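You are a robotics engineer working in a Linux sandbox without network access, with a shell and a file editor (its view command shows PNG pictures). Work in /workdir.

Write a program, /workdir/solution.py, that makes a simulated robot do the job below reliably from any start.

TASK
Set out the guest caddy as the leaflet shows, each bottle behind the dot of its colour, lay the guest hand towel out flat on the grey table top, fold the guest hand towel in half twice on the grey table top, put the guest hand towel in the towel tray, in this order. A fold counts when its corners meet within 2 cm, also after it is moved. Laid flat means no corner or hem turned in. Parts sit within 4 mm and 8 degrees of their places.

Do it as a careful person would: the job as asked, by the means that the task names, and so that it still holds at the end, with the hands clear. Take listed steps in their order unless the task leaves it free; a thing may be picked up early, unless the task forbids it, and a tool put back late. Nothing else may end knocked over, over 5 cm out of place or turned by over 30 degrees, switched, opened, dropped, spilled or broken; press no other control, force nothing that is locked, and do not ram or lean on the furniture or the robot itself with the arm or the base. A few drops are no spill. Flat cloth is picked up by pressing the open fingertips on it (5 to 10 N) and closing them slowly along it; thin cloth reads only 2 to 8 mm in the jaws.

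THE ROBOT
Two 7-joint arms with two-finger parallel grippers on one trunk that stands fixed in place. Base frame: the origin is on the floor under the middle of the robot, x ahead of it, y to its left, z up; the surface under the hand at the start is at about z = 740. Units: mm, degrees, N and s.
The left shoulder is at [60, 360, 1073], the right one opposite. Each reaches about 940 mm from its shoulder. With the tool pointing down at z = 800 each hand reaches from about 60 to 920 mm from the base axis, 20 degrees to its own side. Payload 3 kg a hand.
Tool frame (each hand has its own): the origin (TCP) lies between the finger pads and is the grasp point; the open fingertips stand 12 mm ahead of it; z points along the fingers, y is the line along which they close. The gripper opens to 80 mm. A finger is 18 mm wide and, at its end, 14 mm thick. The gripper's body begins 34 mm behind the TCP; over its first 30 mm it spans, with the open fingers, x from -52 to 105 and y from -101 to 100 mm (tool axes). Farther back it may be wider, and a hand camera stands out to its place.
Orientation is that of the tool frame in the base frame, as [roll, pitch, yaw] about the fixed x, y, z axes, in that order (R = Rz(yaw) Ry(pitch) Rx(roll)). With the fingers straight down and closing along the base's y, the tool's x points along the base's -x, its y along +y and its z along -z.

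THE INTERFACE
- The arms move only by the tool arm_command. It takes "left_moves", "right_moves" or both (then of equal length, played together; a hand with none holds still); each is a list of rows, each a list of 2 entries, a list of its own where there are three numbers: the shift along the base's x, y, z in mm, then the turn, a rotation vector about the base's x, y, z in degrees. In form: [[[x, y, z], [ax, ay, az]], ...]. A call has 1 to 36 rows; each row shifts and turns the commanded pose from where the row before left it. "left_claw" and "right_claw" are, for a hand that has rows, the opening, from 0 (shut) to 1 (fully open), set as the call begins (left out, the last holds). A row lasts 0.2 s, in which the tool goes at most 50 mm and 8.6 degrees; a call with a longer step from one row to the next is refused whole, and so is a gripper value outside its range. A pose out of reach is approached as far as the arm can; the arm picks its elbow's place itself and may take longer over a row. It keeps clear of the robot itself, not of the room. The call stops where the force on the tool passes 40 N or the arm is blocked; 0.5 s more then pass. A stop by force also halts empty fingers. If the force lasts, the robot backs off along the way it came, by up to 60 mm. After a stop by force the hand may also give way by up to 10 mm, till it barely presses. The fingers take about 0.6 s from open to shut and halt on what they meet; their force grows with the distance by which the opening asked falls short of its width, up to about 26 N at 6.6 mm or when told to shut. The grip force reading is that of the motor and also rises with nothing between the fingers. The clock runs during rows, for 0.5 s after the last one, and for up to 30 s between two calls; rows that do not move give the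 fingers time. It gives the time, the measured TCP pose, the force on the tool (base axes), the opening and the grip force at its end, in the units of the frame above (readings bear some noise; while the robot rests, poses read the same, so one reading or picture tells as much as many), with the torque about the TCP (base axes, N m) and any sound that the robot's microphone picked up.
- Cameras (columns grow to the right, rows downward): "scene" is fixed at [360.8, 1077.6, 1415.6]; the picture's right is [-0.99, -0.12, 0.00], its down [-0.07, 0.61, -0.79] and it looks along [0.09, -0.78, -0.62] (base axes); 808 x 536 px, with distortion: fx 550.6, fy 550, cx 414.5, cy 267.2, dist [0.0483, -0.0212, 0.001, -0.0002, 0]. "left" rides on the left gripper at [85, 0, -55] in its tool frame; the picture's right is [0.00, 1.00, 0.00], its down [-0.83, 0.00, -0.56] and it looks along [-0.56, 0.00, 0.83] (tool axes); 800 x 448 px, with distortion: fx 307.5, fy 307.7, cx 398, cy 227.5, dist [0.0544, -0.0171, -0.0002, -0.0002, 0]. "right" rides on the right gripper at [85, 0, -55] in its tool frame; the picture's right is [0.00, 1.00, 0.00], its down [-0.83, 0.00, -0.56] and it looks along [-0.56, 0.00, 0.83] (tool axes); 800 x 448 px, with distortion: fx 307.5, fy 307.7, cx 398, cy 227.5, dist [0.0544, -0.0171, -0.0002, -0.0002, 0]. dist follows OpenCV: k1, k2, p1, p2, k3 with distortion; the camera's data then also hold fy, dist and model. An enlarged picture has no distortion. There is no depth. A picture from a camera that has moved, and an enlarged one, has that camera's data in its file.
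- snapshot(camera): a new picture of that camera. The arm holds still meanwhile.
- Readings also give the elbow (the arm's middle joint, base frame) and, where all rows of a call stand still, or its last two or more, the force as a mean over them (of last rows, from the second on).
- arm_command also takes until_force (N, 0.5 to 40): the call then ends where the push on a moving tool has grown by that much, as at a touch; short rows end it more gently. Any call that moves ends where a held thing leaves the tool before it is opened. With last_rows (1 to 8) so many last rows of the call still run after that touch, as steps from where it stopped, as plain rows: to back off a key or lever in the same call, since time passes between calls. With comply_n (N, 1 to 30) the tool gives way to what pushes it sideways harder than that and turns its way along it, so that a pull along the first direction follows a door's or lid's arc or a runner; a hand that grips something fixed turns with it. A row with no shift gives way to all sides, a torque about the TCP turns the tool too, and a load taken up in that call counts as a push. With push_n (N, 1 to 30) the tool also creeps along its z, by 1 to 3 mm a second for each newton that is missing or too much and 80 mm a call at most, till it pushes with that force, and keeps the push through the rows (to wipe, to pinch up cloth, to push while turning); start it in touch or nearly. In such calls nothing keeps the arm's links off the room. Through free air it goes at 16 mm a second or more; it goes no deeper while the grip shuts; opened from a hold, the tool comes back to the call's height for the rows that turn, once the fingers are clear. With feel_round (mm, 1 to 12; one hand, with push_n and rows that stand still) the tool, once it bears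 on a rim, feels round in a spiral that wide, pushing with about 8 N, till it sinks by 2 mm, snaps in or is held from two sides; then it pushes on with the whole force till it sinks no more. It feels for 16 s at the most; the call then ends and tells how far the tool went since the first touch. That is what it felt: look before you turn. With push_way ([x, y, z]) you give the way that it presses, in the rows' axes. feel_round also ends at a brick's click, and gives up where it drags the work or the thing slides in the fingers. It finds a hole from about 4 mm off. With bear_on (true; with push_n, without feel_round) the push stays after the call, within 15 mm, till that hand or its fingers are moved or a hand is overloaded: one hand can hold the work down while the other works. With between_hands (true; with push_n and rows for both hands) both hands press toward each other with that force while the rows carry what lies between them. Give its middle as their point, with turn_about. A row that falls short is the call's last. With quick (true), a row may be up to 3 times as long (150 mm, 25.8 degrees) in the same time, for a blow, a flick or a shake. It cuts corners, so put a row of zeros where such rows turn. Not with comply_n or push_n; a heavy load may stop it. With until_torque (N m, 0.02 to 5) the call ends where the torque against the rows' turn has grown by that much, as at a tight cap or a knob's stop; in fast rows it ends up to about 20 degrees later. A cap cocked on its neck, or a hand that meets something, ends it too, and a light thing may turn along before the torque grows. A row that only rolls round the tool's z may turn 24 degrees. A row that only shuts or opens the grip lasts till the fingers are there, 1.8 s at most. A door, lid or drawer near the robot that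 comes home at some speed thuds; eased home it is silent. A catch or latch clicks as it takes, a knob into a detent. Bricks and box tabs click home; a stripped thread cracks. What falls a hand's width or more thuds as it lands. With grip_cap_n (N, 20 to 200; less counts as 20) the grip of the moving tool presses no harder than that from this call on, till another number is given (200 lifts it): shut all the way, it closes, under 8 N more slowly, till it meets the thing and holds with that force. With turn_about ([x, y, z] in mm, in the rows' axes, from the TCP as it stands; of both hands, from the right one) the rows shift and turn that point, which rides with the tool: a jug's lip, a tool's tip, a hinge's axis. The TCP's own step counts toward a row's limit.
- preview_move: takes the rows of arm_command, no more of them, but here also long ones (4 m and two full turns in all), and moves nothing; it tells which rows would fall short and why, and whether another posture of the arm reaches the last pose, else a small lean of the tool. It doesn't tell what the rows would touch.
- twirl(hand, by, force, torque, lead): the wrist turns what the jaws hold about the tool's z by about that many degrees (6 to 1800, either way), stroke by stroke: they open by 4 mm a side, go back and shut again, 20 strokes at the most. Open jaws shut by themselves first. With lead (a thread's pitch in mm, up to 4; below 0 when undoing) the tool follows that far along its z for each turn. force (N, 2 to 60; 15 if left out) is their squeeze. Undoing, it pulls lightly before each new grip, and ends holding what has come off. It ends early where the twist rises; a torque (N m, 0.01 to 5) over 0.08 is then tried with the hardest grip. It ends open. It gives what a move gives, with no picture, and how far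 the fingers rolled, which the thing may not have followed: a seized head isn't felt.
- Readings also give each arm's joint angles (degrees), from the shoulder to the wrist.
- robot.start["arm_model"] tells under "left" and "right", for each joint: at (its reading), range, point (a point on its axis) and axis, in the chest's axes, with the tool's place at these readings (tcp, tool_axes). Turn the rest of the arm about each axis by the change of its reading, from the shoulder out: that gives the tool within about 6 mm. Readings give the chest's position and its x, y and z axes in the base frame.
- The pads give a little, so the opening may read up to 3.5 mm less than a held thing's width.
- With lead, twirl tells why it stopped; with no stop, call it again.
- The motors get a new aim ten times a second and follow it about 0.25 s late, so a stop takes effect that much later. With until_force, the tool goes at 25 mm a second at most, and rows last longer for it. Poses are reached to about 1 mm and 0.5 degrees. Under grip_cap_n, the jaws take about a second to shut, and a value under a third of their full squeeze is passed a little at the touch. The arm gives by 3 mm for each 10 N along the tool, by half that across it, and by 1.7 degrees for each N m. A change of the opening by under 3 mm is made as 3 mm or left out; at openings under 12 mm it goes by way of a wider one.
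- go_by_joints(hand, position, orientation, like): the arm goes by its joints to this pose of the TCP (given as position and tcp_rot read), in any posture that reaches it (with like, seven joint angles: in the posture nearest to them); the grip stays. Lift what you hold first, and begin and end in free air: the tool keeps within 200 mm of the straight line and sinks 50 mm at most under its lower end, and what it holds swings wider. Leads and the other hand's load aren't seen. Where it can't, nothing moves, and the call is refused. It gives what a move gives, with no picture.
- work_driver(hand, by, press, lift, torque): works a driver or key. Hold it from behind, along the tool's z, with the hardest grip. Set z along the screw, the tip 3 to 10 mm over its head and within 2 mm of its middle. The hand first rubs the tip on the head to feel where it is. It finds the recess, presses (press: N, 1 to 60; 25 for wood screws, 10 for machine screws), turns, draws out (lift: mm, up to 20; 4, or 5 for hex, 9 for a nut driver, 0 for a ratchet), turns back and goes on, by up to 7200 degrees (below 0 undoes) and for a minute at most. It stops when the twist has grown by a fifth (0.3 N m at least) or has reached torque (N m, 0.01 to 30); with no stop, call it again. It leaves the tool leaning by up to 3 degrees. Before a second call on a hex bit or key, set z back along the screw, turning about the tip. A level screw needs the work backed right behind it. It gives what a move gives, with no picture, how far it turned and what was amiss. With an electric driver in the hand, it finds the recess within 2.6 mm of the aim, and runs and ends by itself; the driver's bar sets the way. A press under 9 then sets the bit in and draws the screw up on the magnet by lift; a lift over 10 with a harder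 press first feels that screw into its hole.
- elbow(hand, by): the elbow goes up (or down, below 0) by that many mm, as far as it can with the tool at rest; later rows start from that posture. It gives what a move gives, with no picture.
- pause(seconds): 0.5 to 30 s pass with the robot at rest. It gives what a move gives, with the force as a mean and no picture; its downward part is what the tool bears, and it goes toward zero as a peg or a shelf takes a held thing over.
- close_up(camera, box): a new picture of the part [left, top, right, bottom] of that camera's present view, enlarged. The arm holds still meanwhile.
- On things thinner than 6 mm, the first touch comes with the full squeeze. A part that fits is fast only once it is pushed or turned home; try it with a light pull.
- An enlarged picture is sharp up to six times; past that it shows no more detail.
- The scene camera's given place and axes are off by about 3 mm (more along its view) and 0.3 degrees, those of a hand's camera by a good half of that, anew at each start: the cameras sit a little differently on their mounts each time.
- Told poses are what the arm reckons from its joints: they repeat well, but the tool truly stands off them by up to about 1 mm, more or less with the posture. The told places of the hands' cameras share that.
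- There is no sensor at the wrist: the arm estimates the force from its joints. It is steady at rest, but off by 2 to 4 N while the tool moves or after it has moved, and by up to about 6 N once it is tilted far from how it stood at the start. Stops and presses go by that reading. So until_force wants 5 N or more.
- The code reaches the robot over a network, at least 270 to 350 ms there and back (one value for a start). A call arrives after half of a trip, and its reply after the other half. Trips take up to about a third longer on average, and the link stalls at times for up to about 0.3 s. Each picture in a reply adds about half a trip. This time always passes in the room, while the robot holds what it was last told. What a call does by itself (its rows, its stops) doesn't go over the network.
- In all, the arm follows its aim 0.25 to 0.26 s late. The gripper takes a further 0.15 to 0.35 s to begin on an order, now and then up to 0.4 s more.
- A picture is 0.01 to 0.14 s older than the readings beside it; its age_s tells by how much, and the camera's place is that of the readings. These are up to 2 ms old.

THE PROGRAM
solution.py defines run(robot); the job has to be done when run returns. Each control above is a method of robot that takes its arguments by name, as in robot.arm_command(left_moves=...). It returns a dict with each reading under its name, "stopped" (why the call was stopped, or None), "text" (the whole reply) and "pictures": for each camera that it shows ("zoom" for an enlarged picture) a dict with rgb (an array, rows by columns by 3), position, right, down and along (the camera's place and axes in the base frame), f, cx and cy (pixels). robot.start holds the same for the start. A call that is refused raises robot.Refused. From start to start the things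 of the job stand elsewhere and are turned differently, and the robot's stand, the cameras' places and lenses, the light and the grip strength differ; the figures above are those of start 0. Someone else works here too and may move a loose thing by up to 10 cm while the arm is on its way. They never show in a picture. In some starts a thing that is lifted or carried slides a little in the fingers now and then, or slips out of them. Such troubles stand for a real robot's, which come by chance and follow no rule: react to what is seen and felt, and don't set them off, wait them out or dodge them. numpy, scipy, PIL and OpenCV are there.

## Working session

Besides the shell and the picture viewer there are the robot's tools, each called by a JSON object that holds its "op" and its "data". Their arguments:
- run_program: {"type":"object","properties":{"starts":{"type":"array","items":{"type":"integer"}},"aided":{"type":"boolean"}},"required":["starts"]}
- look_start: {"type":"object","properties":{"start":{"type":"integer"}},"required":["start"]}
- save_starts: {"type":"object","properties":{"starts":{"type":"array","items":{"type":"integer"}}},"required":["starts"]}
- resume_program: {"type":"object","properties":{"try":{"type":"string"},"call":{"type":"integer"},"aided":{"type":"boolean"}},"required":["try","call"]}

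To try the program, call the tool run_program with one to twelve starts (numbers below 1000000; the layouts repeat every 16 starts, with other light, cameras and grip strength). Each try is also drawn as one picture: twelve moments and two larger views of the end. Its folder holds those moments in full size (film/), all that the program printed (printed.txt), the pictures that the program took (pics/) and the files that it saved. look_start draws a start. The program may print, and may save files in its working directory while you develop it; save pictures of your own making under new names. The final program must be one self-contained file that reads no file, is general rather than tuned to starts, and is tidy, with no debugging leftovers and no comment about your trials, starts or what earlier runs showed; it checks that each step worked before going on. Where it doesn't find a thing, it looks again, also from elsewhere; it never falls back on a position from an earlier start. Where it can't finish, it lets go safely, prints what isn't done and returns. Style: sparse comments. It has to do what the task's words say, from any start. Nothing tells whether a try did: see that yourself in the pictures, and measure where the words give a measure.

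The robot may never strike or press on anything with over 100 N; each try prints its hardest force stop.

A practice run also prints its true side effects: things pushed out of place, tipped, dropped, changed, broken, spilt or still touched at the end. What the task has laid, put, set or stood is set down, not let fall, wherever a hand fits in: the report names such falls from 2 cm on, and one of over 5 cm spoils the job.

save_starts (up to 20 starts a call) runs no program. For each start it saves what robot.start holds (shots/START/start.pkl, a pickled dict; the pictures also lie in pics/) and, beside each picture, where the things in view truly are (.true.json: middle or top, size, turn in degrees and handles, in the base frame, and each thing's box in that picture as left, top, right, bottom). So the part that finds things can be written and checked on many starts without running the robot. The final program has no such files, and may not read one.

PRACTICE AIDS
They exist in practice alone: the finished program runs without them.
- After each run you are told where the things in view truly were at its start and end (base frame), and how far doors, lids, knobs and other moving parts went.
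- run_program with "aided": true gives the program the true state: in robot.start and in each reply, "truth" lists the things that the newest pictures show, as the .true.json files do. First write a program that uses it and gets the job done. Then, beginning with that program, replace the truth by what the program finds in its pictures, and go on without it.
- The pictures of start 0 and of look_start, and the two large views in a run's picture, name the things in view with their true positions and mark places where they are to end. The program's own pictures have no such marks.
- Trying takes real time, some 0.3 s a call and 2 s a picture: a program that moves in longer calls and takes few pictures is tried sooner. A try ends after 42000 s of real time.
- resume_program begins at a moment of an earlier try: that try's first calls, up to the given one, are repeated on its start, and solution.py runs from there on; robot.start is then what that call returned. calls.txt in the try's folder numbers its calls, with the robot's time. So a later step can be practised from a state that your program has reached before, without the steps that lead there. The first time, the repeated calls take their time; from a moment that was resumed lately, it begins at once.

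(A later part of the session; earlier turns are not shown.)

```bash
cd /workdir; cat src/c_things.py; cat dev/w8.py dev/w0.py dev/mk.sh; cat dev/reg44.py; python dev/reg44.py | head -70
```

```text
# ---------------------------------------------------------------- the things

# In the caddy's frame, x leads away from the robot and z starts at the table.
CADDY_FLOOR, CADDY_PLATE = 8.0, 34.4
DOTS = [vec(8.7, y, CADDY_PLATE) for y in (10, 54, 98)]
BOTTLE_COLOURS = ("green", "yellow", "pink")
BOTTLE_HOLE_X = 36.5
BEAKER_HOLE, BRUSH_HOLE, DISH_SEAT = vec(30.4, -46), vec(36.6, -102), vec(-36.2, 66.1)


def level(x, y, z, step):
    return lattice(x, y, (z, z), step=step)


def rectangle(x, y, z):
    return sides(*[(x[i], y[k], z) for i, k in ((0, 0), (0, 1), (1, 1), (1, 0), (0, 0))])


CADDY = Shape(
    lines=rectangle((-3.2, 66.7), (-124.7, 124.7), CADDY_PLATE)
    + sides((-30, -124.7, 8), (-67, -124.7, 8), (-67, 20, 8)) + sides((-67, 124.7, 8), (-30, 124.7, 8))
    + rectangle((-66.3, -62), (30.5, 101.7), 14) + rectangle((-55.7, -16.7), (18.7, 23.2), 14)
    + rectangle((-55.7, -16.7), (109, 113.4), 14)
    + [ring(15.9, CADDY_PLATE, middle=(BOTTLE_HOLE_X, dot[1])) for dot in DOTS]
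    + [ring(5.4, CADDY_PLATE, middle=dot[:2]) for dot in DOTS]
    + [ring(26.9, CADDY_PLATE, middle=BEAKER_HOLE), ring(7, CADDY_PLATE, middle=BRUSH_HOLE)],
    bands=sides((-67, 124.7, 0), (-67, -124.7, 0)) + sides((-3.2, 120, CADDY_PLATE - 8), (-3.2, -120, CADDY_PLATE - 8)),
    probes=[("wood", np.vstack([level((2, 62), (-120, 120), 34, 30), level((-62, -40), (-120, 120), 8, 30)]),
             np.vstack([level((-76, -76), (-120, 120), 0, 30), level((74, 74), (-120, 120), 34, 30),
                        level((-60, 60), (-136, -136), 20, 20), level((-60, 60), (136, 136), 20, 20)]))])

# The leaflet's frame lies at the middle of its front edge; its face leans back.
LEAFLET_LEAN = 0.545
LEAFLET_MARGIN = np.array([(z * LEAFLET_LEAN, y, z) for z, y in lattice((4, 12), (-205, 205), step=10)])
LEAFLET_ROUND = np.vstack([level((-10, -10), (-205, 205), 0, 10), level((0, 6), (216, 250), 0, 6),
                           level((0, 6), (-250, -216), 0, 6)])
LEAFLET = Shape(lines=sides((60, -210, 110), (0, -210, 1), (0, 210, 1), (60, 210, 110)),
                probes=[("white", LEAFLET_MARGIN, LEAFLET_ROUND), ("table", LEAFLET_ROUND, LEAFLET_MARGIN)])

TABLE_EDGE = Shape(lines=sides((0, -220, 0), (0, 220, 0)),
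                   probes=[("table", level((8, 30), (-220, 220), 0, 22), level((-30, -8), (-220, 220), 0, 22))])

TRAY = Shape(bodies=[np.vstack([ring(14, z, (131, 96)) for z in (0, 35)])],
             probes=[("wood", np.vstack([level((-120, 120), (-84, 84), 10, 45), ring(10, 30, (128, 93), count=16)]),
                      np.array([(x, y, 17) for x, y in lattice((-168, 168), (-133, 133), step=34)
                                if abs(x) > 160 or abs(y) > 125]))])


def spine(*heights):
    return np.array([(0, 0, z) for z in heights], float)


def flanks(radius, length):
    """Points round a lying thing."""
    return np.vstack([lattice((x, x), (0, 0), (8, length - 8), step=20) for x in (-radius - 7, radius + 7)]
                     + [spine(-12, length + 12)])


def bottle_shape(colour):
    top = np.vstack([ring(8.5, 92, count=10), ring(3, 92, count=4), ring(8, 70, count=6)])
    return Shape([np.vstack([ring(13.5, 0), ring(15.05, 2), ring(15.05, 66.5), ring(11.5, 75)]),
                  np.vstack([ring(11.5, 75), ring(11.5, 90.3), ring(10.7, 91.3)])],
                 bands=[ring(15.05, 19), ring(15.05, 64)], probes=[(colour, top, ring(27, 84, count=12))],
                 fallen=[(colour, spine(5, 9, 13, 69, 73, 77, 81, 85, 88) + (0, 5, 0),
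                          np.vstack([flanks(15, 92), spine(26, 32, 40, 48, 56) + (0, 15, 0)]))])


BEAKER = Shape([np.vstack([ring(25.2, 0), ring(26.2, 83.7)])], lines=[ring(23.05, 83.7)], bands=[ring(26.2, 83.7)],
               probes=[("ridge", ring(24.6, 84, count=24), ring(17, 84, count=12))],
               fallen=[("pale", lattice((-10, 10), (24, 24), (8, 76), step=10), flanks(28, 84))])
BRUSH = Shape([np.vstack([ring(3.5, 0, count=12), ring(5.75, 3, count=12), ring(5.75, 104, count=12),
                          ring(3.3, 137, count=12)]),
               box((-5.3, 5.3), (-0.6, 1.1), (137, 166.5)), box((-4.4, 4.4), (2, 13.7), (143, 166))],
              lines=sides((-4.4, 13.7, 143), (4.4, 13.7, 143), (4.4, 13.7, 166), (-4.4, 13.7, 166), (-4.4, 13.7, 143)),
              probes=[("purple", lattice((0, 0), (0, 0), (4, 130), step=8),
                       np.array([(x, 0, z) for z in range(10, 170, 25) for x in (-14, 14)] + [(0, 0, -10), (0, 12, 154)]))])
BRUSH_HEAD = np.vstack([box((-5.8, 5.8), (-0.9, 1.1), (137, 167.7)), box((-4.8, 4.8), (-1.9, 2.1), (137, 168.2))])
DISH = Shape([np.vstack([ring(9.5, 13, (16, 32.8)), ring(9.5, 0, (14.6, 32.6))])], lines=[ring(4, 14.4, (17.2, 34.3))],
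             probes=[("teal", level((-20, 20), (-36, 36), 12, 12), ring(6, 8, (30, 47), count=8))])
SOAP = Shape([np.vstack([ring(0.3 + 6.5 * math.cos(a), 11 + side * (4.5 + 6.5 * math.sin(a)), (11.3, 26.2))
                         for a in (0, 0.5, 1, 1.57) for side in (1, -1)])],
             probes=[("cream", level((-12, 12), (-27, 27), 22, 9),
                      np.array([(x, y, 12) for x, y in lattice((-30, 30), (-45, 45), step=15)
                                if abs(x) > 29 or abs(y) > 44]))])


def fit_brush(view, frame, about):
    """Leans and turns an upright brush till its purple and its white lie where the picture has them.
    Gives the frame and a score from -1 to 1."""
    ends = view.pixels(carry(frame, spine(0, 170)))
    low, high = np.int32(ends.min(0) - 60).clip(0, 400), np.int32(ends.max(0) + 60).clip(40)
    white = (view.saturation < 0.2) & (view.bright > 0.7)
    merits = [cv2.resize(np.float32(merit * view.open)[low[1]:high[1], low[0]:high[0]], None, fx=2, fy=2)
              for merit in (2.0 * view.mask("purple") - 1, 1.3 * white - 1)]
    layers = [(BRUSH.bodies[0], 1), (BRUSH_HEAD, 1), (BRUSH.bodies[2], 2)]

    def placed(angles):
        lean = turn(*angles[:2])
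        return rigid(lean, about - lean @ about) @ frame @ upright((0, 0), 0, angles[2])

    def misfit(angles):
        brush, canvas = placed(angles), np.zeros(merits[0].shape, np.uint8)
        for body, colour in layers[::1 if (view.eye - brush[:3, 3]) @ brush[:3, 1] > 2 else -1]:
            pixels = 2 * (view.pixels(carry(brush, body)) - low) + 0.5
            cv2.fillConvexPoly(canvas, cv2.convexHull(np.int32(16 * pixels)), colour, shift=4)
        return -merits[0][canvas == 1].sum() - merits[1][canvas == 2].sum(), np.count_nonzero(canvas)

    simplex = np.vstack([np.zeros(3), np.diag([2, 2, 20])])
    best = min((minimize(lambda angles: misfit(angles)[0], np.zeros(3), method="Nelder-Mead",
                         options={"initial_simplex": simplex + (0, 0, yaw), "maxfev": 70}) for yaw in range(0, 360, 45)),
               key=lambda result: result.fun)
    return placed(best.x), -best.fun / (misfit(best.x)[1] + 1)


def lying(yaw):
    """A thing's z axis along the table toward yaw, with its y axis up."""
    return turn(z=yaw + 90) @ turn(x=90)


def from_above(tips, pitch):
    """A grip with the lowest edge of the fingertips at this point of the thing."""
    rotation = turn(y=pitch) @ DOWNWARD
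    return rigid(rotation, vec(tips) + (0, 0, 9 * abs(rotation[2, 0])) - FINGERTIP * rotation[:, 2])


def along_brush(where, tilt, side, low, roll=0):
    """A grip from the side of the bristles, or so far round; a low one leaves room for the table under the brush."""
    rotation = turn(x=tilt - 90) @ turn(z=side) @ DOWNWARD
    reach = FINGERTIP * abs(rotation[1, 2]) + 9 * abs(rotation[1, 0])
    across = 6 * np.sign(roll) * (where > 140)
    return upright((0, 0), 0, roll) @ rigid(rotation, (across, reach - 4.7 if low else 1, where))


def end_on(height, pitch, yaw=0, back=0.0):
    rotation = turn(z=yaw) @ turn(y=pitch) @ DOWNWARD
    return rigid(rotation, vec(0, 0, height) - back * rotation[:, 2])


class Part:
    """A loose part. Grips are (cost, the tool's frame in the part's); turns about z leave it looking the same.
    Rests are the (height, rotations) in which it may be found. It goes to its seat, over a rim that much higher."""

    def __init__(self, name, shape, size, width, spread, grips, turns, rests, seat=None, rim=26.4):
        self.name, self.shape, self.width, self.spread, self.seat, self.rim = name, shape, width, spread, seat, rim
        self.half, self.radius, self.height = vec(size[:2]), size[2], size[3]
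        self.grips, self.turns, self.rests, self.round = grips, turns, rests, len(turns) > 2
        self.frame, self.home, self.strayed, self.dead_ends = None, False, False, []

    def middle(self):
        return carry(self.frame, (0, 0, self.height / 2))

    def bodies(self, frame=None):
        return [carry(self.frame if frame is None else frame, body) for body in self.shape.bodies]

    def outline(self):
        return np.vstack([*self.shape.bodies, lattice((0, 0), (0, 0), (0, self.height))])

    def block(self, frame):
        if stands(frame):
            return Block(frame[:3, 3], frame[2, 3] + self.height, self.half, heading(frame[:, 0]), self.radius)
        middle = carry(frame, (0, 0, self.height / 2))
        return Block(middle, middle[2] + self.radius, (self.height / 2 - self.radius, 0), heading(frame[:, 2]), self.radius)

    def freedoms(self, frame, span):
        if stands(frame):
            return on_table(span, 0 if self.round else 9)
        return on_table(span, 5) + [pivot(frame[:3, 2], 20)] * (not self.round)

    def leeway(self, frame):
        """The freedoms of a part that may rest on other things."""
        level = np.eye(3)[:2] if stands(frame) else [vec(left_of(unit(frame[:2, 2])), 0)]
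        return self.freedoms(frame, 3) + [slide((0, 0, 1), 8)] + [pivot(axis, 12) for axis in level]


def round_part(name, shape, radius, height, grip_height, seat=None):
    grips = [(0.4 * abs(pitch), end_on(grip_height + abs(pitch) / 5, pitch)) for pitch in range(-48, 49, 12)]
    grips += [(30 + rise, end_on(grip_height - 6 + rise, pitch, back=3)) for pitch in (-76, -67, 67, 76) for rise in (0, 20)]
    rests = [(TABLE, [np.eye(3)]), (TABLE + radius, [lying(a) for a in range(0, 360, 10)])]
    return Part(name, shape, (0, 0, radius, height), 2 * radius, 2 * radius + 22, grips, range(0, 360, 15), rests, seat)


def make_parts():
    """In the leaflet's order."""
    flat = [(TABLE, [turn(z=a) for a in range(0, 180, 12)])]
    pitches = (0, -10, 10, -20, 20, -30, 30)
    by_head = [(0.5 * abs(tilt - 15) + 8 * low, along_brush(151, tilt, 90, low, roll))
               for tilt in (0, 5, 10, 15, 20, 25) for low in (False, True) for roll in (0, -90, 90)]
    by_handle = [(60 + abs(tilt) / 2, along_brush(62, tilt, side, True, roll))
                 for tilt in (0, -15, 15, -30, 30) for side in (90, -90) for roll in (0, -90, 90)]
    by_top = [(0.4 * abs(pitch), end_on(156, pitch, side)) for pitch in (0, -15, 15, -30, 30) for side in (90, -90)]
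    brush_rests = [(z, [lying(a) for a in range(0, 360, 5)]) for z in (TABLE + 5.7, 757)]
    return [round_part(colour + " bottle", bottle_shape(colour), 15, 92, 64) for colour in BOTTLE_COLOURS] + [
        round_part("beaker", BEAKER, 26, 85, 70, vec(BEAKER_HOLE, CADDY_FLOOR)),
        Part("toothbrush", BRUSH, (0, 0, 6, 168), 10.5, 30, by_head + by_handle + by_top, [0], brush_rests,
             vec(BRUSH_HOLE, CADDY_FLOOR)),
        Part("soap dish", DISH, (19, 36, 6, 16), 3.6, 20, [(0.8 * abs(p), from_above((0, 40.1, 8), p)) for p in pitches],
             [0, 180], flat, vec(DISH_SEAT, CADDY_FLOOR), 6),
        Part("soap", SOAP, (14, 29, 4, 22), 66, 80,
             [(0.8 * abs(p) + 60 * rise, from_above((0, 0, 10 + 4.5 * rise), p)) for p in pitches for rise in (0, 1)],
             [0, 180], flat, vec(DISH_SEAT, CADDY_FLOOR + 7), 9)]


def state(T):
    C=tw()[T.order]; X=way(T.hem_end); N=np.array([X,T.sideways*left_of(X)])
    return [I([*(N@(c-C[0])[:2]),c[2]-740]) for c in C[1:]],spreadof(C[:,:2])
_in=Towel.inspect
def inspect(T,o):
    r=_in(T,o); tray=T.in_tray(o.middle)
    if hasattr(T,'order'): log(SPY.n,SPY.t,'INSP','tray' if tray else 'table',r and I(r[2]@r[1]),*state(T),sides(o,T.hem_end),*(['low',I(r[2]@(r[0]+r[1]-LOW[0])),I(LOW[0]-tw()[T.order[0],:2])] if r and LOW[0] is not None else [])); LOW[0]=None
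    return r
Towel.inspect=inspect
_sq=Towel.square_up
LOW=[None]
def square_up(T,o,wanted,low=None):
    LOW[0]=low; r=_sq(T,o,wanted,low); log(SPY.n,SPY.t,'TRAY' if T.in_tray(o.middle) else 'ERR2',r<20,round(r,1) if r<99 else None,*state(T)); return r
Towel.square_up=square_up
_ff=Towel.first_fold
def first_fold(T,o):
    C=tw(); i=np.argsort(C[:,0]); B,A=(sorted(j,key=lambda k:-C[k,1]*T.sideways) for j in(i[:2],i[2:])); T.order=[A[0],B[0],B[1],A[1]]
    r=_ff(T,o); C=tw()[T.order]; f=vec(1,T.sideways,1)
    log(SPY.n,SPY.t,'ERR1',r,I((C[1]-C[0])*f),I((C[2]-C[3])*f)); return r
Towel.first_fold=first_fold
_lk=Towel.look
def look(T,layers=1):
    if SPY.t>LIMIT and SPY.truth: raise GiveUp('time')
    o=_lk(T,layers); twlog(f'look a{o.area:.2f} {sides(o,T.hem_end)}'); return o
Towel.look=look
_lay=Towel.lay
def lay(T,p,d=False,farther=0): log('   lay short' if d else '   lay sure'); return _lay(T,p,d,farther)
Towel.lay=lay
_pa=Towel.put_away
def put_away(T):
    try: return _pa(T)
    except GiveUp as e: log(SPY.n,SPY.t,'GIVEUP',e); return False
Towel.put_away=put_away
LIMIT=1450
def bt(s):
    if 'guest caddy' not in SPY.truth: return ''
    t,c=SPY.truth.get('guest toothbrush'),SPY.truth['guest caddy']; F=upright(c['centre'],TABLE,c['yaw']+90)
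    return t and f"true{(carry(np.linalg.inv(F),t['centre'])[:2]-(36.6,-98)).round()} z{t['foot_top_z'][0]} tilt{t['tilt']} yaw{I(wrap(t['yaw']-c['yaw']))} caddy{c['centre'][:2]} est{s.bench.caddy[:2,3]}"

_dj=do_job
def do_job(*a):
    try: _dj(*a); log(SPY.n,SPY.t,'DONE',a[1])
    except Exception:
        import traceback; log('CRASH',traceback.format_exc()[-500:]); raise
_run=run
@guarded
def run(robot):
    trace_towel(); trace(Caddy,'set_out',args=False); trace(Caddy,'put_in'); trace(Caddy,'look_over'); trace(Caddy,'plan',args=False); trace(Caddy,'see_brush_in_hole',lambda s,v:bt(s),False); trace(Towel,'crosswise_site')
    trace(Caddy,'is_home',lambda s,p,v:f'{tr(p.name)} seat{s.seat(p)[:2,3]}')
    _run(robot)
import random
rnd=random.SystemRandom()
def tw():
    t=SPY.truth.get('guest hand towel'); return np.array(t['own_corners'],float) if t else np.zeros((4,3))
def twlog(tag):
    t=SPY.truth.get('guest hand towel')
    log(SPY.n,SPY.t,tag,*((np.int32(t['own_corners']).tolist(),t['lies_open'],t['top_z']) if t else ()))
def jaw(A,h): return [np.int32(carry(np.linalg.inv(A.frame(h)),x).round()).tolist() for x in tw() if norm(x-A.frame(h)[:3,3])<55 and x[2]>765]
def who(c,C):
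    d=norm(C[:,:2]-c.at,axis=1); return int(d.argmin()) if d.min()<14 else '-'
def heights(A,h,inw):
    F=A.frame(h); g=A.gap(h); t=carry(F,[(0,g/2+3,12),(0,-g/2-3,12)]); t=t[np.argsort(-t[:,:2]@inw)]; return (t[:,2]-740).round(1).tolist()
def I(x): return np.int32(np.round(x)).tolist()
NOTE={}
def trace_towel():
    trace(Towel,'choose_site',lambda s:f'{s.near} {s.far} {s.sideways} edge {s.bench.edge:.0f}')
    trace(Towel,'pinch',lambda s,p,g:f'L{g.layers}/{g.taken} d{g.depth} gap{[NOTE.pop("gap"+h,None) for h in p]} {[NOTE.pop(h,None) for h in p]} pitch{[I(p[h][4:]@way(p[h][3])) for h in p]} at{[I(p[h][:2]) for h in p]}',False)
    trace(Towel,'pleat',lambda s,p:f'{[s.arms.gap(h) for h in p]} {[I(s.arms.pose(h)) for h in p]}',False)
    for n in ('put_down','drag','shake_out','judge','is_flat','unfold','transfer','draw_aside'): trace(Towel,n,args=False)
    trace(Towel,'draw_taut')
    fq=Towel.squeeze
    def squeeze(s,inward,pinch):
        for h in inward: NOTE[h]=heights(s.arms,h,inward[h]),I(s.arms.now[h+'_contact_force'][2])
        fq(s,inward,pinch)
        for h in inward: NOTE['gap'+h]=s.arms.gap(h)
    Towel.squeeze=squeeze
    f=Towel.sight
    def sight(s,c,o,l,w):
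        r=f(s,c,o,l,w); C=tw()
        if w==25 or not r: log(SPY.n,' sight',w,r and [I(r[h]-c[h]) for h in r],'jaw',[jaw(s.arms,h) for h in HANDS],[s.arms.gap(h) for h in HANDS])
        return r
    Towel.sight=sight
    g=Towel.spread
    def spread(s,o):
        log('   hems',' '.join(f'{who(a,tw())}{who(b,tw())}:{d:.1f}' for d,a,b in o.hems()[:4])); return g(s,o)
    Towel.spread=spread
    fg=Towel.gauge
    def gauge(s,hand,target,normals,layers):
        r=fg(s,hand,target,normals,layers); C=tw(); C=C[norm(C[:,:2]-target,axis=1)<70]; C=C[np.argsort(C[:,2])]
        log(SPY.n,' gauge',hand[0],layers,r and (I(r[0]),I(r[1])),'truth low..top',[I(normals@(c[:2]-target))+[int(c[2]-740)] for c in C]); return r
    Towel.gauge=gauge
def sides(o,a=0):
    q=o.quad(a); return q is not None and I(norm(q-np.roll(q,1,0),axis=1))
def loose(b):
    b.rest=[Block(t['centre'],t['foot_top_z'][1],vec(t['size'][:2])/2,t['yaw']) for n,t in SPY.truth.items() if n in NAMES.values() and 'brush' not in n or n=='toothbrush rest']
def flat(T,rounds=6):
    for k in range(rounds+1):
        o=T.look(); twlog(f'look a{o.area:.2f} {sides(o)}')
        if o.is_rectangle(*SHAPES[0]): return o
        if k<rounds: T.spread(o)
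def spreadof(C): return I(max(norm(a-b) for a in C for b in C))
def trayerr(b):
    t=SPY.truth.get('towel tray')
    return t and b.tray is not None and (I(b.tray[:2,3]-t['centre'][:2]),I(wrap(heading(b.tray[:,0])-t['yaw']-90,0,180)))
#!/bin/bash
cd /workdir; fs=""; for f in "$@"; do fs="$fs dev/$f.py"; done; cat src/*.py dev/dbg.py dev/c3.py $fs > solution.py; python -m py_compile solution.py && wc -l solution.py
import re,glob,ast,sys
import numpy as np
rows=[]
for f in sorted(glob.glob('runs/04[0-9]_start*/log.txt')):
    side=None;P=J=None;look=None
    for l in open(f):
        if 'choose_site' in l:
            m=re.search(r'\] (-?1) edge',l); side=int(m.group(1)) if m else side
        if ' look a' in l:
            m=re.search(r'\[\[.*\]\]',l); look=np.array(ast.literal_eval(m.group(0))) if m else None
        if 'pinch -> True' in l and 'L1/1' in l:
            P=[ast.literal_eval(re.search(k,l).group(1)) for k in (r'gap(\[.*?\])',r'pitch(\[.*?\])',r'at(\[\[.*?\]\])')]+[int(re.search(r' d(\d+)',l).group(1))]; L=look
        if ' sight 25' in l:
            m=re.search(r'jaw (\[.*\]) (\[.*\])',l); J=ast.literal_eval(m.group(1)),ast.literal_eval(m.group(2))
        if 'ERR1' in l:
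            m=re.findall(r'\[[-\d, ]*\]',l); e=[ast.literal_eval(x) for x in m[:2]]
            if P and J and abs(e[0][0])<60 and len(e[0])==3:
                i=(0,1) if side>0 else (1,0)
                at=np.array(P[2]); ang=np.degrees(np.arctan2(at[0,0]-at[1,0],at[0,1]-at[1,1]))*side
                rows.append((f[5:17],side,[P[0][k] for k in i],[J[1][k] for k in i],[J[0][k][0] if J[0][k] else None for k in i],[P[1][k] for k in i],P[3],round(ang),e))
            P=J=None
if __name__=='__main__':
    for r in rows: print(*r)
040_start161 1 [4.3, 4.8] [4.1, 4.7] [[12, 1, 6], [19, 2, 9]] [0, 6] 34 -1 [[-8, 12, 1], [10, 24, 20]]
040_start176 1 [3.4, 4.5] [3.4, 4.5] [[16, 0, 6], [11, 1, 10]] [6, -6] 34 2 [[-10, 10, 2], [-2, 15, 15]]
040_start178 1 [4.5, 5.0] [4.5, 4.8] [[10, -1, 6], [15, 1, 12]] [0, 0] 34 -2 [[-17, 13, 3], [-7, 20, 20]]
040_start179 1 [5.0, 3.2] [3.2, 3.2] [[12, 0, -5], [11, 0, 11]] [0, 0] 34 0 [[-12, 7, 9], [6, 15, 8]]
040_start182 1 [4.0, 4.3] [3.8, 4.3] [[10, -1, 10], [15, 0, 12]] [0, 6] 34 4 [[-9, 11, 14], [21, 20, 8]]
040_start183 1 [4.7, 5.2] [4.7, 5.2] [[16, -1, 11], [9, 1, 1]] [0, 0] 34 -1 [[-2, 6, 12], [15, 18, 14]]
040_start185 1 [3.9, 4.6] [3.5, 4.6] [[14, -1, 7], [16, 1, 11]] [0, 0] 34 0 [[0, 6, 5], [-2, 7, 16]]
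040_start186 1 [4.0, 4.0] [3.6, 4.0] [[17, 0, 3], [12, 2, 10]] [0, 6] 34 4 [[-1, 7, 5], [-10, 8, 18]]
040_start187 1 [4.3, 4.0] [4.3, 3.8] [[11, 1, -2], [13, 2, 10]] [0, 6] 34 2 [[2, 2, 6], [2, 10, 16]]
040_start188 1 [4.2, 4.6] [4.0, 4.5] [[11, 1, -2], [13, 1, 12]] [0, 0] 34 1 [[0, 6, 5], [7, 15, 14]]
040_start190 1 [3.1, 3.2] [3.1, 3.2] [[12, 1, -8], [12, 0, -5]] [0, 0] 34 3 [[-2, 10, 9], [13, 10, 2]]
041_start192 1 [4.0, 4.8] [3.2, 4.5] [[15, -1, 5], [15, 0, 11]] [6, 0] 34 4 [[-33, 10, 36], [-54, 21, 15]]
041_start192 1 [4.5, 4.5] [4.2, 4.5] [[11, 0, -1], [13, 1, 11]] [6, 0] 34 7 [[-50, 13, 30], [-61, 22, 14]]
041_start193 1 [4.8, 5.7] [4.6, 5.6] [[17, -1, 8], [10, 0, 11]] [0, 6] 34 -1 [[-2, 12, 5], [8, 21, 17]]
041_start194 1 [4.6, 4.9] [4.4, 4.8] [[16, -2, 12], [8, 1, 1]] [0, 0] 34 -1 [[0, 13, 7], [16, 24, 10]]
041_start195 1 [4.7, 4.7] [4.7, 4.7] [[14, -1, -1], [16, 1, 9]] [0, 6] 34 -4 [[-9, 13, 14], [4, 19, 12]]
041_start195 1 [4.7, 4.3] [4.3, 4.3] [[16, -1, 11], [13, 1, 5]] [0, 6] 34 -4 [[1, 10, 6], [-2, 15, 9]]
041_start196 -1 [4.5, 4.8] [4.5, 4.8] [[11, 1, 13], [18, -1, 13]] [0, 0] 34 1 [[-6, 19, 7], [24, 24, -2]]
041_start196 -1 [4.2, 3.4] [4.2, 2.9] [[12, 2, 12], [15, 0, -3]] [0, 0] 34 0 [[-11, 17, 15], [12, 25, 10]]
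041_start196 -1 [3.5, 3.2] [3.5, 3.0] [[11, 1, 11], [17, 0, -1]] [6, 0] 34 8 [[-4, 5, 16], [-14, 14, 11]]
041_start197 -1 [5.0, 4.7] [4.7, 4.6] [[14, 2, 13], [16, -1, 12]] [0, 0] 34 -2 [[-10, 19, 13], [25, 22, 5]]
041_start197 -1 [4.3, 3.4] [4.2, 3.4] [[10, 1, 11], [20, 0, -1]] [6, 0] 34 3 [[-11, 12, 13], [21, 27, 6]]
041_start200 1 [5.1, 5.1] [5.1, 4.7] [[16, -1, 11], [17, 2, 13]] [0, 0] 34 2 [[-4, 15, 11], [-15, 13, 4]]
041_start202 1 [4.6, 4.6] [4.6, 4.6] [[15, -1, 11], [16, 1, 12]] [0, 0] 34 -1 [[-1, 11, 5], [6, 19, 14]]
041_start203 -1 [4.6, 4.6] [4.6, 4.6] [[16, 1, 11], [13, -1, 11]] [0, 0] 34 0 [[-7, 18, 11], [26, 26, 7]]
041_start205 1 [4.5, 4.3] [4.3, 4.3] [[16, -1, 18], [20, 1, 9]] [-18, 12] 34 0 [[-2, 10, 8], [7, 13, 17]]
041_start206 1 [5.1, 3.0] [3.0, 3.0] [[13, 1, -4], [12, 0, -4]] [0, 0] 34 -2 [[-8, 14, 8], [7, 17, 5]]
041_start207 1 [4.5, 4.5] [4.5, 4.5] [[11, 0, 11], [12, 1, 12]] [0, 0] 34 1 [[-2, 7, 9], [7, 19, 11]]
042_start208 1 [4.8, 5.1] [4.5, 4.5] [[13, -1, 11], [11, 1, 14]] [6, -6] 34 0 [[-50, 9, 20], [-54, 12, 18]]
042_start208 1 [2.9, 2.9] [2.9, 2.9] [[4, 0, -12], [16, 0, -2]] [6, -6] 34 4 [[-43, 6, 2], [32, 34, 0]]
042_start209 1 [4.6, 4.8] [4.6, 4.8] [[13, -1, -1], [-2, 1, 8]] [6, 0] 34 -4 [[-31, 14, 2], [7, 21, 17]]
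042_start210 1 [4.4, 4.8] [4.4, 4.8] [[13, -1, 13], [13, 1, 12]] [0, 0] 34 -1 [[-2, 7, 7], [-3, 17, 7]]
042_start211 1 [4.6, 4.2] [3.1, 3.2] [[12, 0, -4], [17, 1, -6]] [0, 0] 34 -1 [[-10, 11, 8], [2, 7, 6]]
042_start211 1 [4.9, 4.2] [3.2, 4.2] [[12, 0, -5], [15, 2, 12]] [0, 0] 34 1 [[-3, 9, 7], [6, 20, 9]]
042_start214 1 [4.8, 3.4] [3.4, 3.4] [[16, 1, -5], [14, 0, -4]] [0, 0] 34 0 [[-8, 10, 7], [6, 16, 5]]
042_start214 1 [3.4, 4.2] [3.4, 4.2] [[14, 0, 4], [15, 1, 8]] [0, 0] 34 -1 [[-22, 15, 10], [5, 16, 5]]
042_start215 1 [4.2, 5.0] [4.2, 5.0] [[13, -1, 4], [16, 3, 11]] [0, 0] 34 2 [[-1, 9, 4], [16, 22, 0]]
042_start215 1 [3.6, 4.4] [3.4, 4.4] [[17, 0, 0], [10, 1, 12]] [0, 0] 34 0 [[-9, 7, 11], [22, 10, 3]]
042_start217 1 [4.8, 4.9] [4.6, 4.9] [[12, -1, -1], [15, 2, 6]] [0, 6] 34 4 [[-6, 10, 9], [15, 22, 2]]
042_start217 1 [3.0, 4.4] [3.0, 4.4] [[15, -1, 10], [9, 0, -2]] [0, 0] 34 0 [[-19, 7, 10], [-13, 23, 18]]
042_start217 1 [4.8, 4.8] [4.4, 4.8] [[13, -1, 12], [14, 2, 13]] [0, 6] 34 6 [[2, 18, 8], [3, 16, 6]]
042_start218 1 [4.8, 4.6] [4.7, 4.6] [[16, -1, 13], [13, 1, 13]] [0, 0] 34 -1 [[-4, 11, 6], [5, 18, 11]]
042_start218 1 [4.5, 3.2] [4.5, 3.2] [[20, -2, 7], [13, 1, 10]] [0, 0] 34 -3 [[-12, 16, 22], [10, 25, 0]]
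042_start219 -1 [4.6, 4.3] [4.6, 4.0] [[16, 2, 5], [15, 0, 4]] [0, 0] 34 -2 [[-4, 24, 0], [-12, 16, 7]]
042_start219 -1 [4.6, 4.0] [4.0, 3.6] [[12, 1, 11], [14, -1, -2]] [0, 0] 34 0 [[-4, 13, 8], [-20, 21, 6]]
042_start219 -1 [4.0, 3.0] [4.0, 3.0] [[11, 1, 11], [10, 0, -4]] [0, 0] 34 3 [[-21, 23, 6], [-11, 21, 2]]
042_start219 -1 [4.0, 4.6] [4.0, 4.6] [[12, 1, 10], [10, -1, -4]] [0, 0] 34 -1 [[1, 12, 6], [8, 17, 3]]
042_start220 1 [4.7, 4.7] [4.7, 4.7] [[9, -1, 12], [3, 0, -5]] [0, 6] 34 -1 [[-5, 11, 8], [11, 17, 5]]
042_start220 1 [4.7, 3.5] [3.1, 3.1] [[13, -1, -4], [11, 0, -5]] [0, 6] 34 -4 [[-13, 11, 1], [-17, 19, 10]]
042_start220 1 [5.1, 3.1] [3.1, 3.1] [[14, 0, -4], [17, 0, -4]] [0, 0] 34 4 [[-8, 13, 4], [-19, 19, 12]]
042_start222 1 [4.6, 3.2] [4.5, 3.2] [[13, -1, 13], [14, 0, -5]] [0, 6] 34 -2 [[-6, 12, 6], [-3, 11, 10]]
042_start222 1 [4.6, 2.9] [4.2, 2.9] [[12, -2, 22], [-5, 0, -7]] [-18, 18] 34 -2 [[-14, 20, 11], [-2, 25, 6]]
042_start224 1 [3.6, 6.8] [3.2, 4.7] [[13, 1, -1], [5, 1, 4]] [6, -6] 34 1 [[-24, 4, 10], [5, 23, 5]]
042_start224 1 [4.3, 5.0] [4.3, 5.0] [[17, -2, 11], [8, 1, 2]] [6, -6] 34 8 [[-7, 12, 7], [11, 25, 8]]
043_start225 1 [4.4, 4.6] [4.2, 4.6] [[11, 1, -2], [16, 1, 13]] [0, 0] 34 0 [[-1, 7, 3], [-4, 11, 18]]
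043_start225 1 [3.7, 4.6] [3.7, 4.6] [[16, 0, -3], [16, 1, 11]] [0, 6] 34 -3 [[-4, 10, 3], [-4, 16, 18]]
043_start225 1 [3.5, 4.2] [3.3, 4.0] [[16, 0, 6], [16, 1, 5]] [0, 6] 34 0 [[-14, 5, 28], [2, 15, 12]]
043_start225 1 [4.6, 4.8] [4.4, 4.8] [[15, -1, 13], [16, 2, 9]] [0, 6] 34 -5 [[4, 7, 8], [-5, 13, 15]]
043_start226 1 [4.6, 4.6] [4.6, 4.6] [[16, -1, 11], [17, 1, 12]] [0, 0] 34 -1 [[1, 9, 10], [-3, 14, 17]]
043_start226 1 [3.2, 4.4] [3.1, 4.2] [[9, 0, -2], [13, 1, 13]] [0, 0] 34 -2 [[3, -1, 5], [-7, 6, 19]]
043_start226 1 [4.1, 4.9] [4.1, 4.9] [[12, 1, -1], [10, 2, 12]] [0, 0] 34 0 [[-5, 9, 1], [4, 16, 17]]
043_start227 1 [3.4, 3.8] [3.0, 3.6] [[17, 0, -7], [16, -1, -2]] [0, 0] 34 1 [[-11, 12, 6], [13, 16, 1]]
043_start230 1 [3.1, 3.1] [2.9, 3.1] [[13, 0, -12], [15, 0, 5]] [0, 0] 34 -1 [[-10, 17, 11], [-7, 22, 15]]
043_start230 1 [3.3, 4.2] [3.3, 4.2] [[15, 0, -8], [9, -1, -1]] [0, 0] 34 4 [[-8, 10, 14], [-3, 27, 25]]
043_start230 1 [4.4, 4.6] [4.2, 4.6] [[11, -1, 8], [18, 1, 13]] [0, 0] 34 2 [[-10, 11, 13], [31, 23, 0]]
043_start230 1 [4.4, 4.4] [4.0, 4.4] [[9, -1, 11], [12, 0, -4]] [0, 6] 34 0 [[-6, 5, 14], [16, 19, 4]]
043_start231 1 [4.1, 4.0] [4.1, 4.0] [[7, -1, 16], [13, 1, 1]] [-18, 18] 34 1 [[-6, 12, 6], [4, 19, 11]]
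043_start231 1 [4.1, 4.3] [4.0, 3.8] [[12, 0, 5], [20, 3, 7]] [-12, 18] 34 -6 [[-2, 6, 13], [2, 16, 17]]
043_start231 1 [3.1, 4.5] [3.1, 4.5] [[9, 0, 1], [19, 1, 8]] [-12, 18] 34 -4 [[-3, 11, 7], [7, 15, 15]]
043_start233 1 [4.1, 3.4] [3.7, 3.1] [[22, 1, -1], [13, 0, -5]] [0, 0] 34 0 [[-17, 11, 9], [-2, 20, 9]]Exception ignored on flushing sys.stdout:
BrokenPipeError: [Errno 32] Broken pipe
```

```bash
cd /workdir; python dev/reg44.py | tail -52; for s in 259 270; do echo == $s; grep -E "ERR1|ERR2|TRAY|judge|gauge" runs/044_start$s/log.txt | cut -c1-220; done
```

```text
043_start226 1 [4.1, 4.9] [4.1, 4.9] [[12, 1, -1], [10, 2, 12]] [0, 0] 34 0 [[-5, 9, 1], [4, 16, 17]]
043_start227 1 [3.4, 3.8] [3.0, 3.6] [[17, 0, -7], [16, -1, -2]] [0, 0] 34 1 [[-11, 12, 6], [13, 16, 1]]
043_start230 1 [3.1, 3.1] [2.9, 3.1] [[13, 0, -12], [15, 0, 5]] [0, 0] 34 -1 [[-10, 17, 11], [-7, 22, 15]]
043_start230 1 [3.3, 4.2] [3.3, 4.2] [[15, 0, -8], [9, -1, -1]] [0, 0] 34 4 [[-8, 10, 14], [-3, 27, 25]]
043_start230 1 [4.4, 4.6] [4.2, 4.6] [[11, -1, 8], [18, 1, 13]] [0, 0] 34 2 [[-10, 11, 13], [31, 23, 0]]
043_start230 1 [4.4, 4.4] [4.0, 4.4] [[9, -1, 11], [12, 0, -4]] [0, 6] 34 0 [[-6, 5, 14], [16, 19, 4]]
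043_start231 1 [4.1, 4.0] [4.1, 4.0] [[7, -1, 16], [13, 1, 1]] [-18, 18] 34 1 [[-6, 12, 6], [4, 19, 11]]
043_start231 1 [4.1, 4.3] [4.0, 3.8] [[12, 0, 5], [20, 3, 7]] [-12, 18] 34 -6 [[-2, 6, 13], [2, 16, 17]]
043_start231 1 [3.1, 4.5] [3.1, 4.5] [[9, 0, 1], [19, 1, 8]] [-12, 18] 34 -4 [[-3, 11, 7], [7, 15, 15]]
043_start233 1 [4.1, 3.4] [3.7, 3.1] [[22, 1, -1], [13, 0, -5]] [0, 0] 34 0 [[-17, 11, 9], [-2, 20, 9]]
043_start234 1 [3.2, 4.8] [3.0, 4.8] [[9, 0, -6], [17, 1, 12]] [0, 0] 34 0 [[-6, 12, 4], [9, 12, 4]]
043_start234 1 [4.0, 5.2] [3.2, 5.2] [[9, 0, -8], [16, 1, 13]] [0, 0] 34 0 [[-4, 7, 3], [1, 13, 11]]
043_start234 1 [3.8, 4.5] [3.2, 4.5] [[10, 0, -7], [13, 1, 12]] [0, 0] 34 -2 [[-3, 11, 3], [7, 15, 5]]
043_start235 -1 [4.6, 4.6] [4.6, 4.4] [[16, 2, 11], [13, 1, -2]] [6, 0] 34 -4 [[-13, 14, 12], [16, 18, 3]]
043_start235 -1 [3.0, 3.5] [3.0, 3.0] [[14, 0, 9], [17, 0, -5]] [6, 0] 34 2 [[-14, 8, 1], [8, 16, 5]]
043_start235 -1 [4.4, 3.9] [4.4, 3.7] [[7, 0, -4], [12, -1, 13]] [0, 0] 34 -2 [[-9, 2, 8], [-1, 10, 14]]
043_start236 1 [4.3, 3.2] [3.5, 3.0] [[16, 0, 7], [12, 1, -8]] [0, 0] 34 -4 [[3, 5, 4], [1, 10, 6]]
043_start236 1 [4.1, 4.6] [3.8, 3.5] [[14, 0, -3], [13, 0, -7]] [0, 0] 34 -4 [[0, 10, 4], [-3, 11, 6]]
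043_start238 1 [3.0, 3.5] [2.9, 3.5] [[3, 0, -7], [9, 0, -8]] [0, 0] 34 0 [[-2, 7, 10], [17, 16, 0]]
043_start238 1 [3.2, 3.5] [3.0, 3.4] [[6, 0, -6], [12, 0, -5]] [0, 0] 34 1 [[0, 7, 9], [20, 16, 0]]
043_start238 1 [5.2, 3.5] [3.4, 3.4] [[11, 0, -4], [14, 0, -7]] [0, 0] 34 -2 [[-7, 7, 7], [6, 9, 4]]
043_start238 1 [5.2, 4.6] [3.3, 3.4] [[14, -1, -4], [14, 0, -6]] [0, 0] 34 1 [[-10, 14, 7], [0, 11, 6]]
043_start240 1 [3.5, 4.8] [3.4, 4.8] [[13, 0, 9], [10, 0, 13]] [0, 0] 34 1 [[-2, 10, 10], [-8, 18, 19]]
043_start240 1 [4.3, 4.6] [3.3, 4.6] [[17, 1, 12], [13, 1, 13]] [0, 6] 34 -2 [[-1, 10, 7], [2, 13, 17]]
043_start241 1 [4.6, 3.8] [4.6, 3.8] [[17, -2, 11], [12, 0, 11]] [0, 6] 34 1 [[0, 6, 7], [-4, 13, 15]]
043_start241 1 [3.8, 4.1] [3.8, 4.1] [[13, 0, 4], [14, 1, 9]] [0, 0] 34 1 [[-6, 12, 3], [2, 19, 12]]
044_start256 1 [4.8, 4.8] [4.3, 4.8] [[14, -1, -1], [16, 1, 13]] [6, 0] 34 6 [[-6, 14, 5], [9, 18, 16]]
044_start258 1 [3.2, 4.4] [3.1, 4.3] [[11, 0, -11], [9, -1, -2]] [0, 0] 34 0 [[-4, 10, 7], [-33, 18, 5]]
044_start258 1 [3.4, 4.2] [3.2, 3.4] [[22, -1, -1], [8, 0, -12]] [0, 0] 34 0 [[-13, 15, 6], [6, 21, 3]]
044_start259 1 [4.6, 3.9] [3.3, 3.1] [[16, 0, -5], [15, 1, -3]] [0, 0] 34 0 [[-7, 13, 7], [18, 21, 0]]
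044_start259 1 [4.3, 4.3] [3.1, 4.3] [[21, 0, -11], [13, 0, 12]] [0, 6] 34 3 [[-6, 15, 6], [17, 26, 6]]
044_start259 1 [4.3, 4.0] [3.4, 3.9] [[26, 0, -2], [12, -1, 4]] [-6, 6] 34 3 [[-13, 17, 6], [0, 26, 7]]
044_start259 1 [3.8, 4.5] [3.1, 4.5] [[9, 1, -13], [12, 1, 13]] [0, 0] 34 -1 [[-2, 16, 4], [19, 20, 5]]
044_start259 1 [3.8, 4.3] [3.4, 4.2] [[25, 0, -13], [11, 0, -3]] [0, 6] 34 4 [[-7, 25, 0], [34, 39, 0]]
044_start260 1 [4.8, 4.8] [4.8, 4.8] [[16, -1, 11], [15, 1, 13]] [0, 0] 34 0 [[-7, 16, 8], [14, 21, 7]]
044_start262 1 [4.0, 4.3] [4.0, 4.3] [[11, -2, 11], [15, 1, 14]] [0, 0] 34 -1 [[-10, 16, 13], [18, 20, 7]]
044_start262 1 [4.7, 2.8] [4.3, 2.8] [[11, -1, 13], [14, 0, -2]] [0, 6] 34 11 [[-9, 13, 13], [-30, 21, 6]]
044_start262 1 [4.7, 4.7] [4.3, 4.7] [[10, -1, 11], [16, 1, 12]] [0, 6] 34 4 [[-5, 15, 14], [24, 21, 7]]
044_start264 1 [4.7, 4.4] [4.6, 4.4] [[17, -1, 11], [13, 1, 11]] [0, 6] 34 -1 [[-3, 14, 13], [3, 19, 18]]
044_start265 1 [4.3, 4.8] [4.0, 4.8] [[9, 0, 8], [13, 1, 12]] [0, 0] 34 -1 [[-2, 13, 5], [3, 21, 17]]
044_start267 -1 [4.8, 4.8] [4.6, 4.8] [[12, 1, 10], [16, -1, 12]] [0, 0] 34 2 [[-6, 15, 7], [21, 19, 9]]
044_start267 -1 [4.6, 4.6] [4.6, 4.6] [[13, 0, 10], [11, -1, 8]] [6, 0] 34 9 [[-6, 9, 12], [17, 15, 3]]
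044_start267 -1 [4.6, 3.3] [4.6, 3.3] [[15, 0, 11], [10, -1, -4]] [0, 0] 34 -1 [[-4, 15, 13], [20, 24, 0]]
044_start267 -1 [4.4, 5.1] [3.3, 3.3] [[14, 0, -3], [12, -1, -7]] [0, 0] 34 1 [[-9, 12, 4], [6, 14, 4]]
044_start269 1 [4.3, 4.6] [4.1, 4.6] [[6, -3, 18], [20, 0, 8]] [-18, 12] 34 0 [[-1, 12, 6], [2, 16, 17]]
044_start270 1 [3.0, 4.1] [3.0, 3.3] [[20, 1, -3], [11, 0, -8]] [0, 0] 34 3 [[-9, 18, 7], [20, 25, 0]]
044_start270 1 [6.7, 4.4] [4.4, 3.3] [[12, 0, 11], [11, 0, -8]] [0, 0] 34 1 [[-10, 14, 13], [10, 21, 1]]
044_start270 1 [6.3, 4.8] [4.8, 4.8] [[12, -2, 10], [9, 1, 12]] [6, 0] 34 10 [[-7, 12, 10], [19, 25, 7]]
044_start270 1 [4.4, 4.8] [4.4, 4.8] [[14, -1, 10], [12, 1, 11]] [6, 0] 34 7 [[-8, 15, 12], [22, 21, 7]]
044_start271 1 [4.6, 4.6] [4.6, 4.6] [[15, -1, 12], [13, 0, 12]] [0, 0] 34 0 [[-4, 15, 6], [10, 19, 17]]
044_start271 1 [3.4, 4.9] [3.4, 4.9] [[14, 0, -7], [10, 1, 12]] [0, 0] 34 2 [[-5, 14, 6], [17, 24, 16]]
044_start271 1 [4.6, 4.6] [4.6, 4.6] [[19, -1, 12], [15, 0, 11]] [0, 6] 34 5 [[-7, 15, 9], [8, 20, 17]]
== 259
318  gauge l 2 ([-8, 12], [-1, 13]) truth low..top [[-2, 0, 3], [-9, 13, 10]]
319  gauge r 2 ([15, -21], [8, 1]) truth low..top [[-3, -3, 3], [15, -25, 3]]
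319 584.0 judge -> 23.16   
319 584.0 ERR1 0 [-7, 13, 7] [18, 21, 0]
409  gauge l 2 ([-8, 12], [-1, 13]) truth low..top [[-2, 0, 3], [-9, 15, 9]]
410  gauge r 2 ([15, -23], [5, -1]) truth low..top [[0, -4, 3], [16, -31, 9]]
410 820.5 judge -> 24.71   
410 820.5 ERR1 0 [-6, 15, 6] [17, 26, 6]
470  gauge l 2 ([-11, 14], [1, 14]) truth low..top [[1, -2, 3], [-12, 15, 9]]
471  gauge r 2 ([7, -34], [1, 0]) truth low..top [[0, -3, 3], [0, -29, 10]]
471 973.3 judge -> 31.11   
471 973.3 ERR1 0 [-13, 17, 6] [0, 26, 7]
509 1078.9 ERR1 0 [-401, 31, 22] [-408, 45, 4]
511 1081.6 ERR1 0 [-401, 31, 22] [-408, 45, 4]
513 1084.3 ERR1 0 [-401, 31, 22] [-408, 45, 4]
515 1086.1 ERR1 0 [-401, 31, 22] [-408, 45, 4]
562  gauge l 2 ([-5, 15], [-1, 15]) truth low..top [[-2, 0, 3], [-5, 16, 7]]
563  gauge r 2 ([15, -19], [9, 0]) truth low..top [[-1, -3, 3], [17, -24, 8]]
563 1194.9 judge -> 21.69   
563 1194.9 ERR1 0 [-2, 16, 4] [19, 20, 5]
623  gauge l 2 ([-6, 23], [-3, 25]) truth low..top [[-2, 0, 3], [-9, 25, 3]]
624  gauge r 2 ([31, -39], [0, 0]) truth low..top [[-2, -4, 3], [32, -43, 3]]
624 1347.5 judge -> 47.25   
624 1347.5 ERR1 0 [-7, 25, 0] [34, 39, 0]
== 270
329  gauge l 2 ([-9, 16], [-1, 16]) truth low..top [[-1, -3, 3], [-10, 15, 10]]
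330  gauge r 2 ([19, -26], [7, -1]) truth low..top [[18, -29, 3], [-1, -4, 3]]
330 653.0 judge -> 29.56   
330 653.0 ERR1 0 [-9, 18, 7] [20, 25, 0]
418  gauge l 2 ([-10, 13], [-1, 12]) truth low..top [[-3, -4, 5], [-13, 10, 18]]
419  gauge r 2 ([13, -22], [11, -1]) truth low..top [[2, -4, 3], [12, -25, 4]]
419 867.6 judge -> 22.70   
419 867.6 ERR1 0 [-10, 14, 13] [10, 21, 1]
514  gauge l 2 ([-11, 12], [-2, 11]) truth low..top [[-3, -2, 6], [-10, 10, 16]]
515  gauge r 2 ([17, -24], [7, -1]) truth low..top [[-1, -4, 3], [18, -29, 10]]
515 1115.2 judge -> 26.74   
515 1115.2 ERR1 0 [-7, 12, 10] [19, 25, 7]
589  gauge l 2 ([-9, 13], [-1, 13]) truth low..top [[-2, -3, 5], [-11, 11, 17]]
590  gauge r 2 ([18, -20], [8, 0]) truth low..top [[-3, -3, 3], [18, -25, 10]]
590 1299.7 judge -> 24.54   
590 1299.7 ERR1 0 [-8, 15, 12] [22, 21, 7]
```

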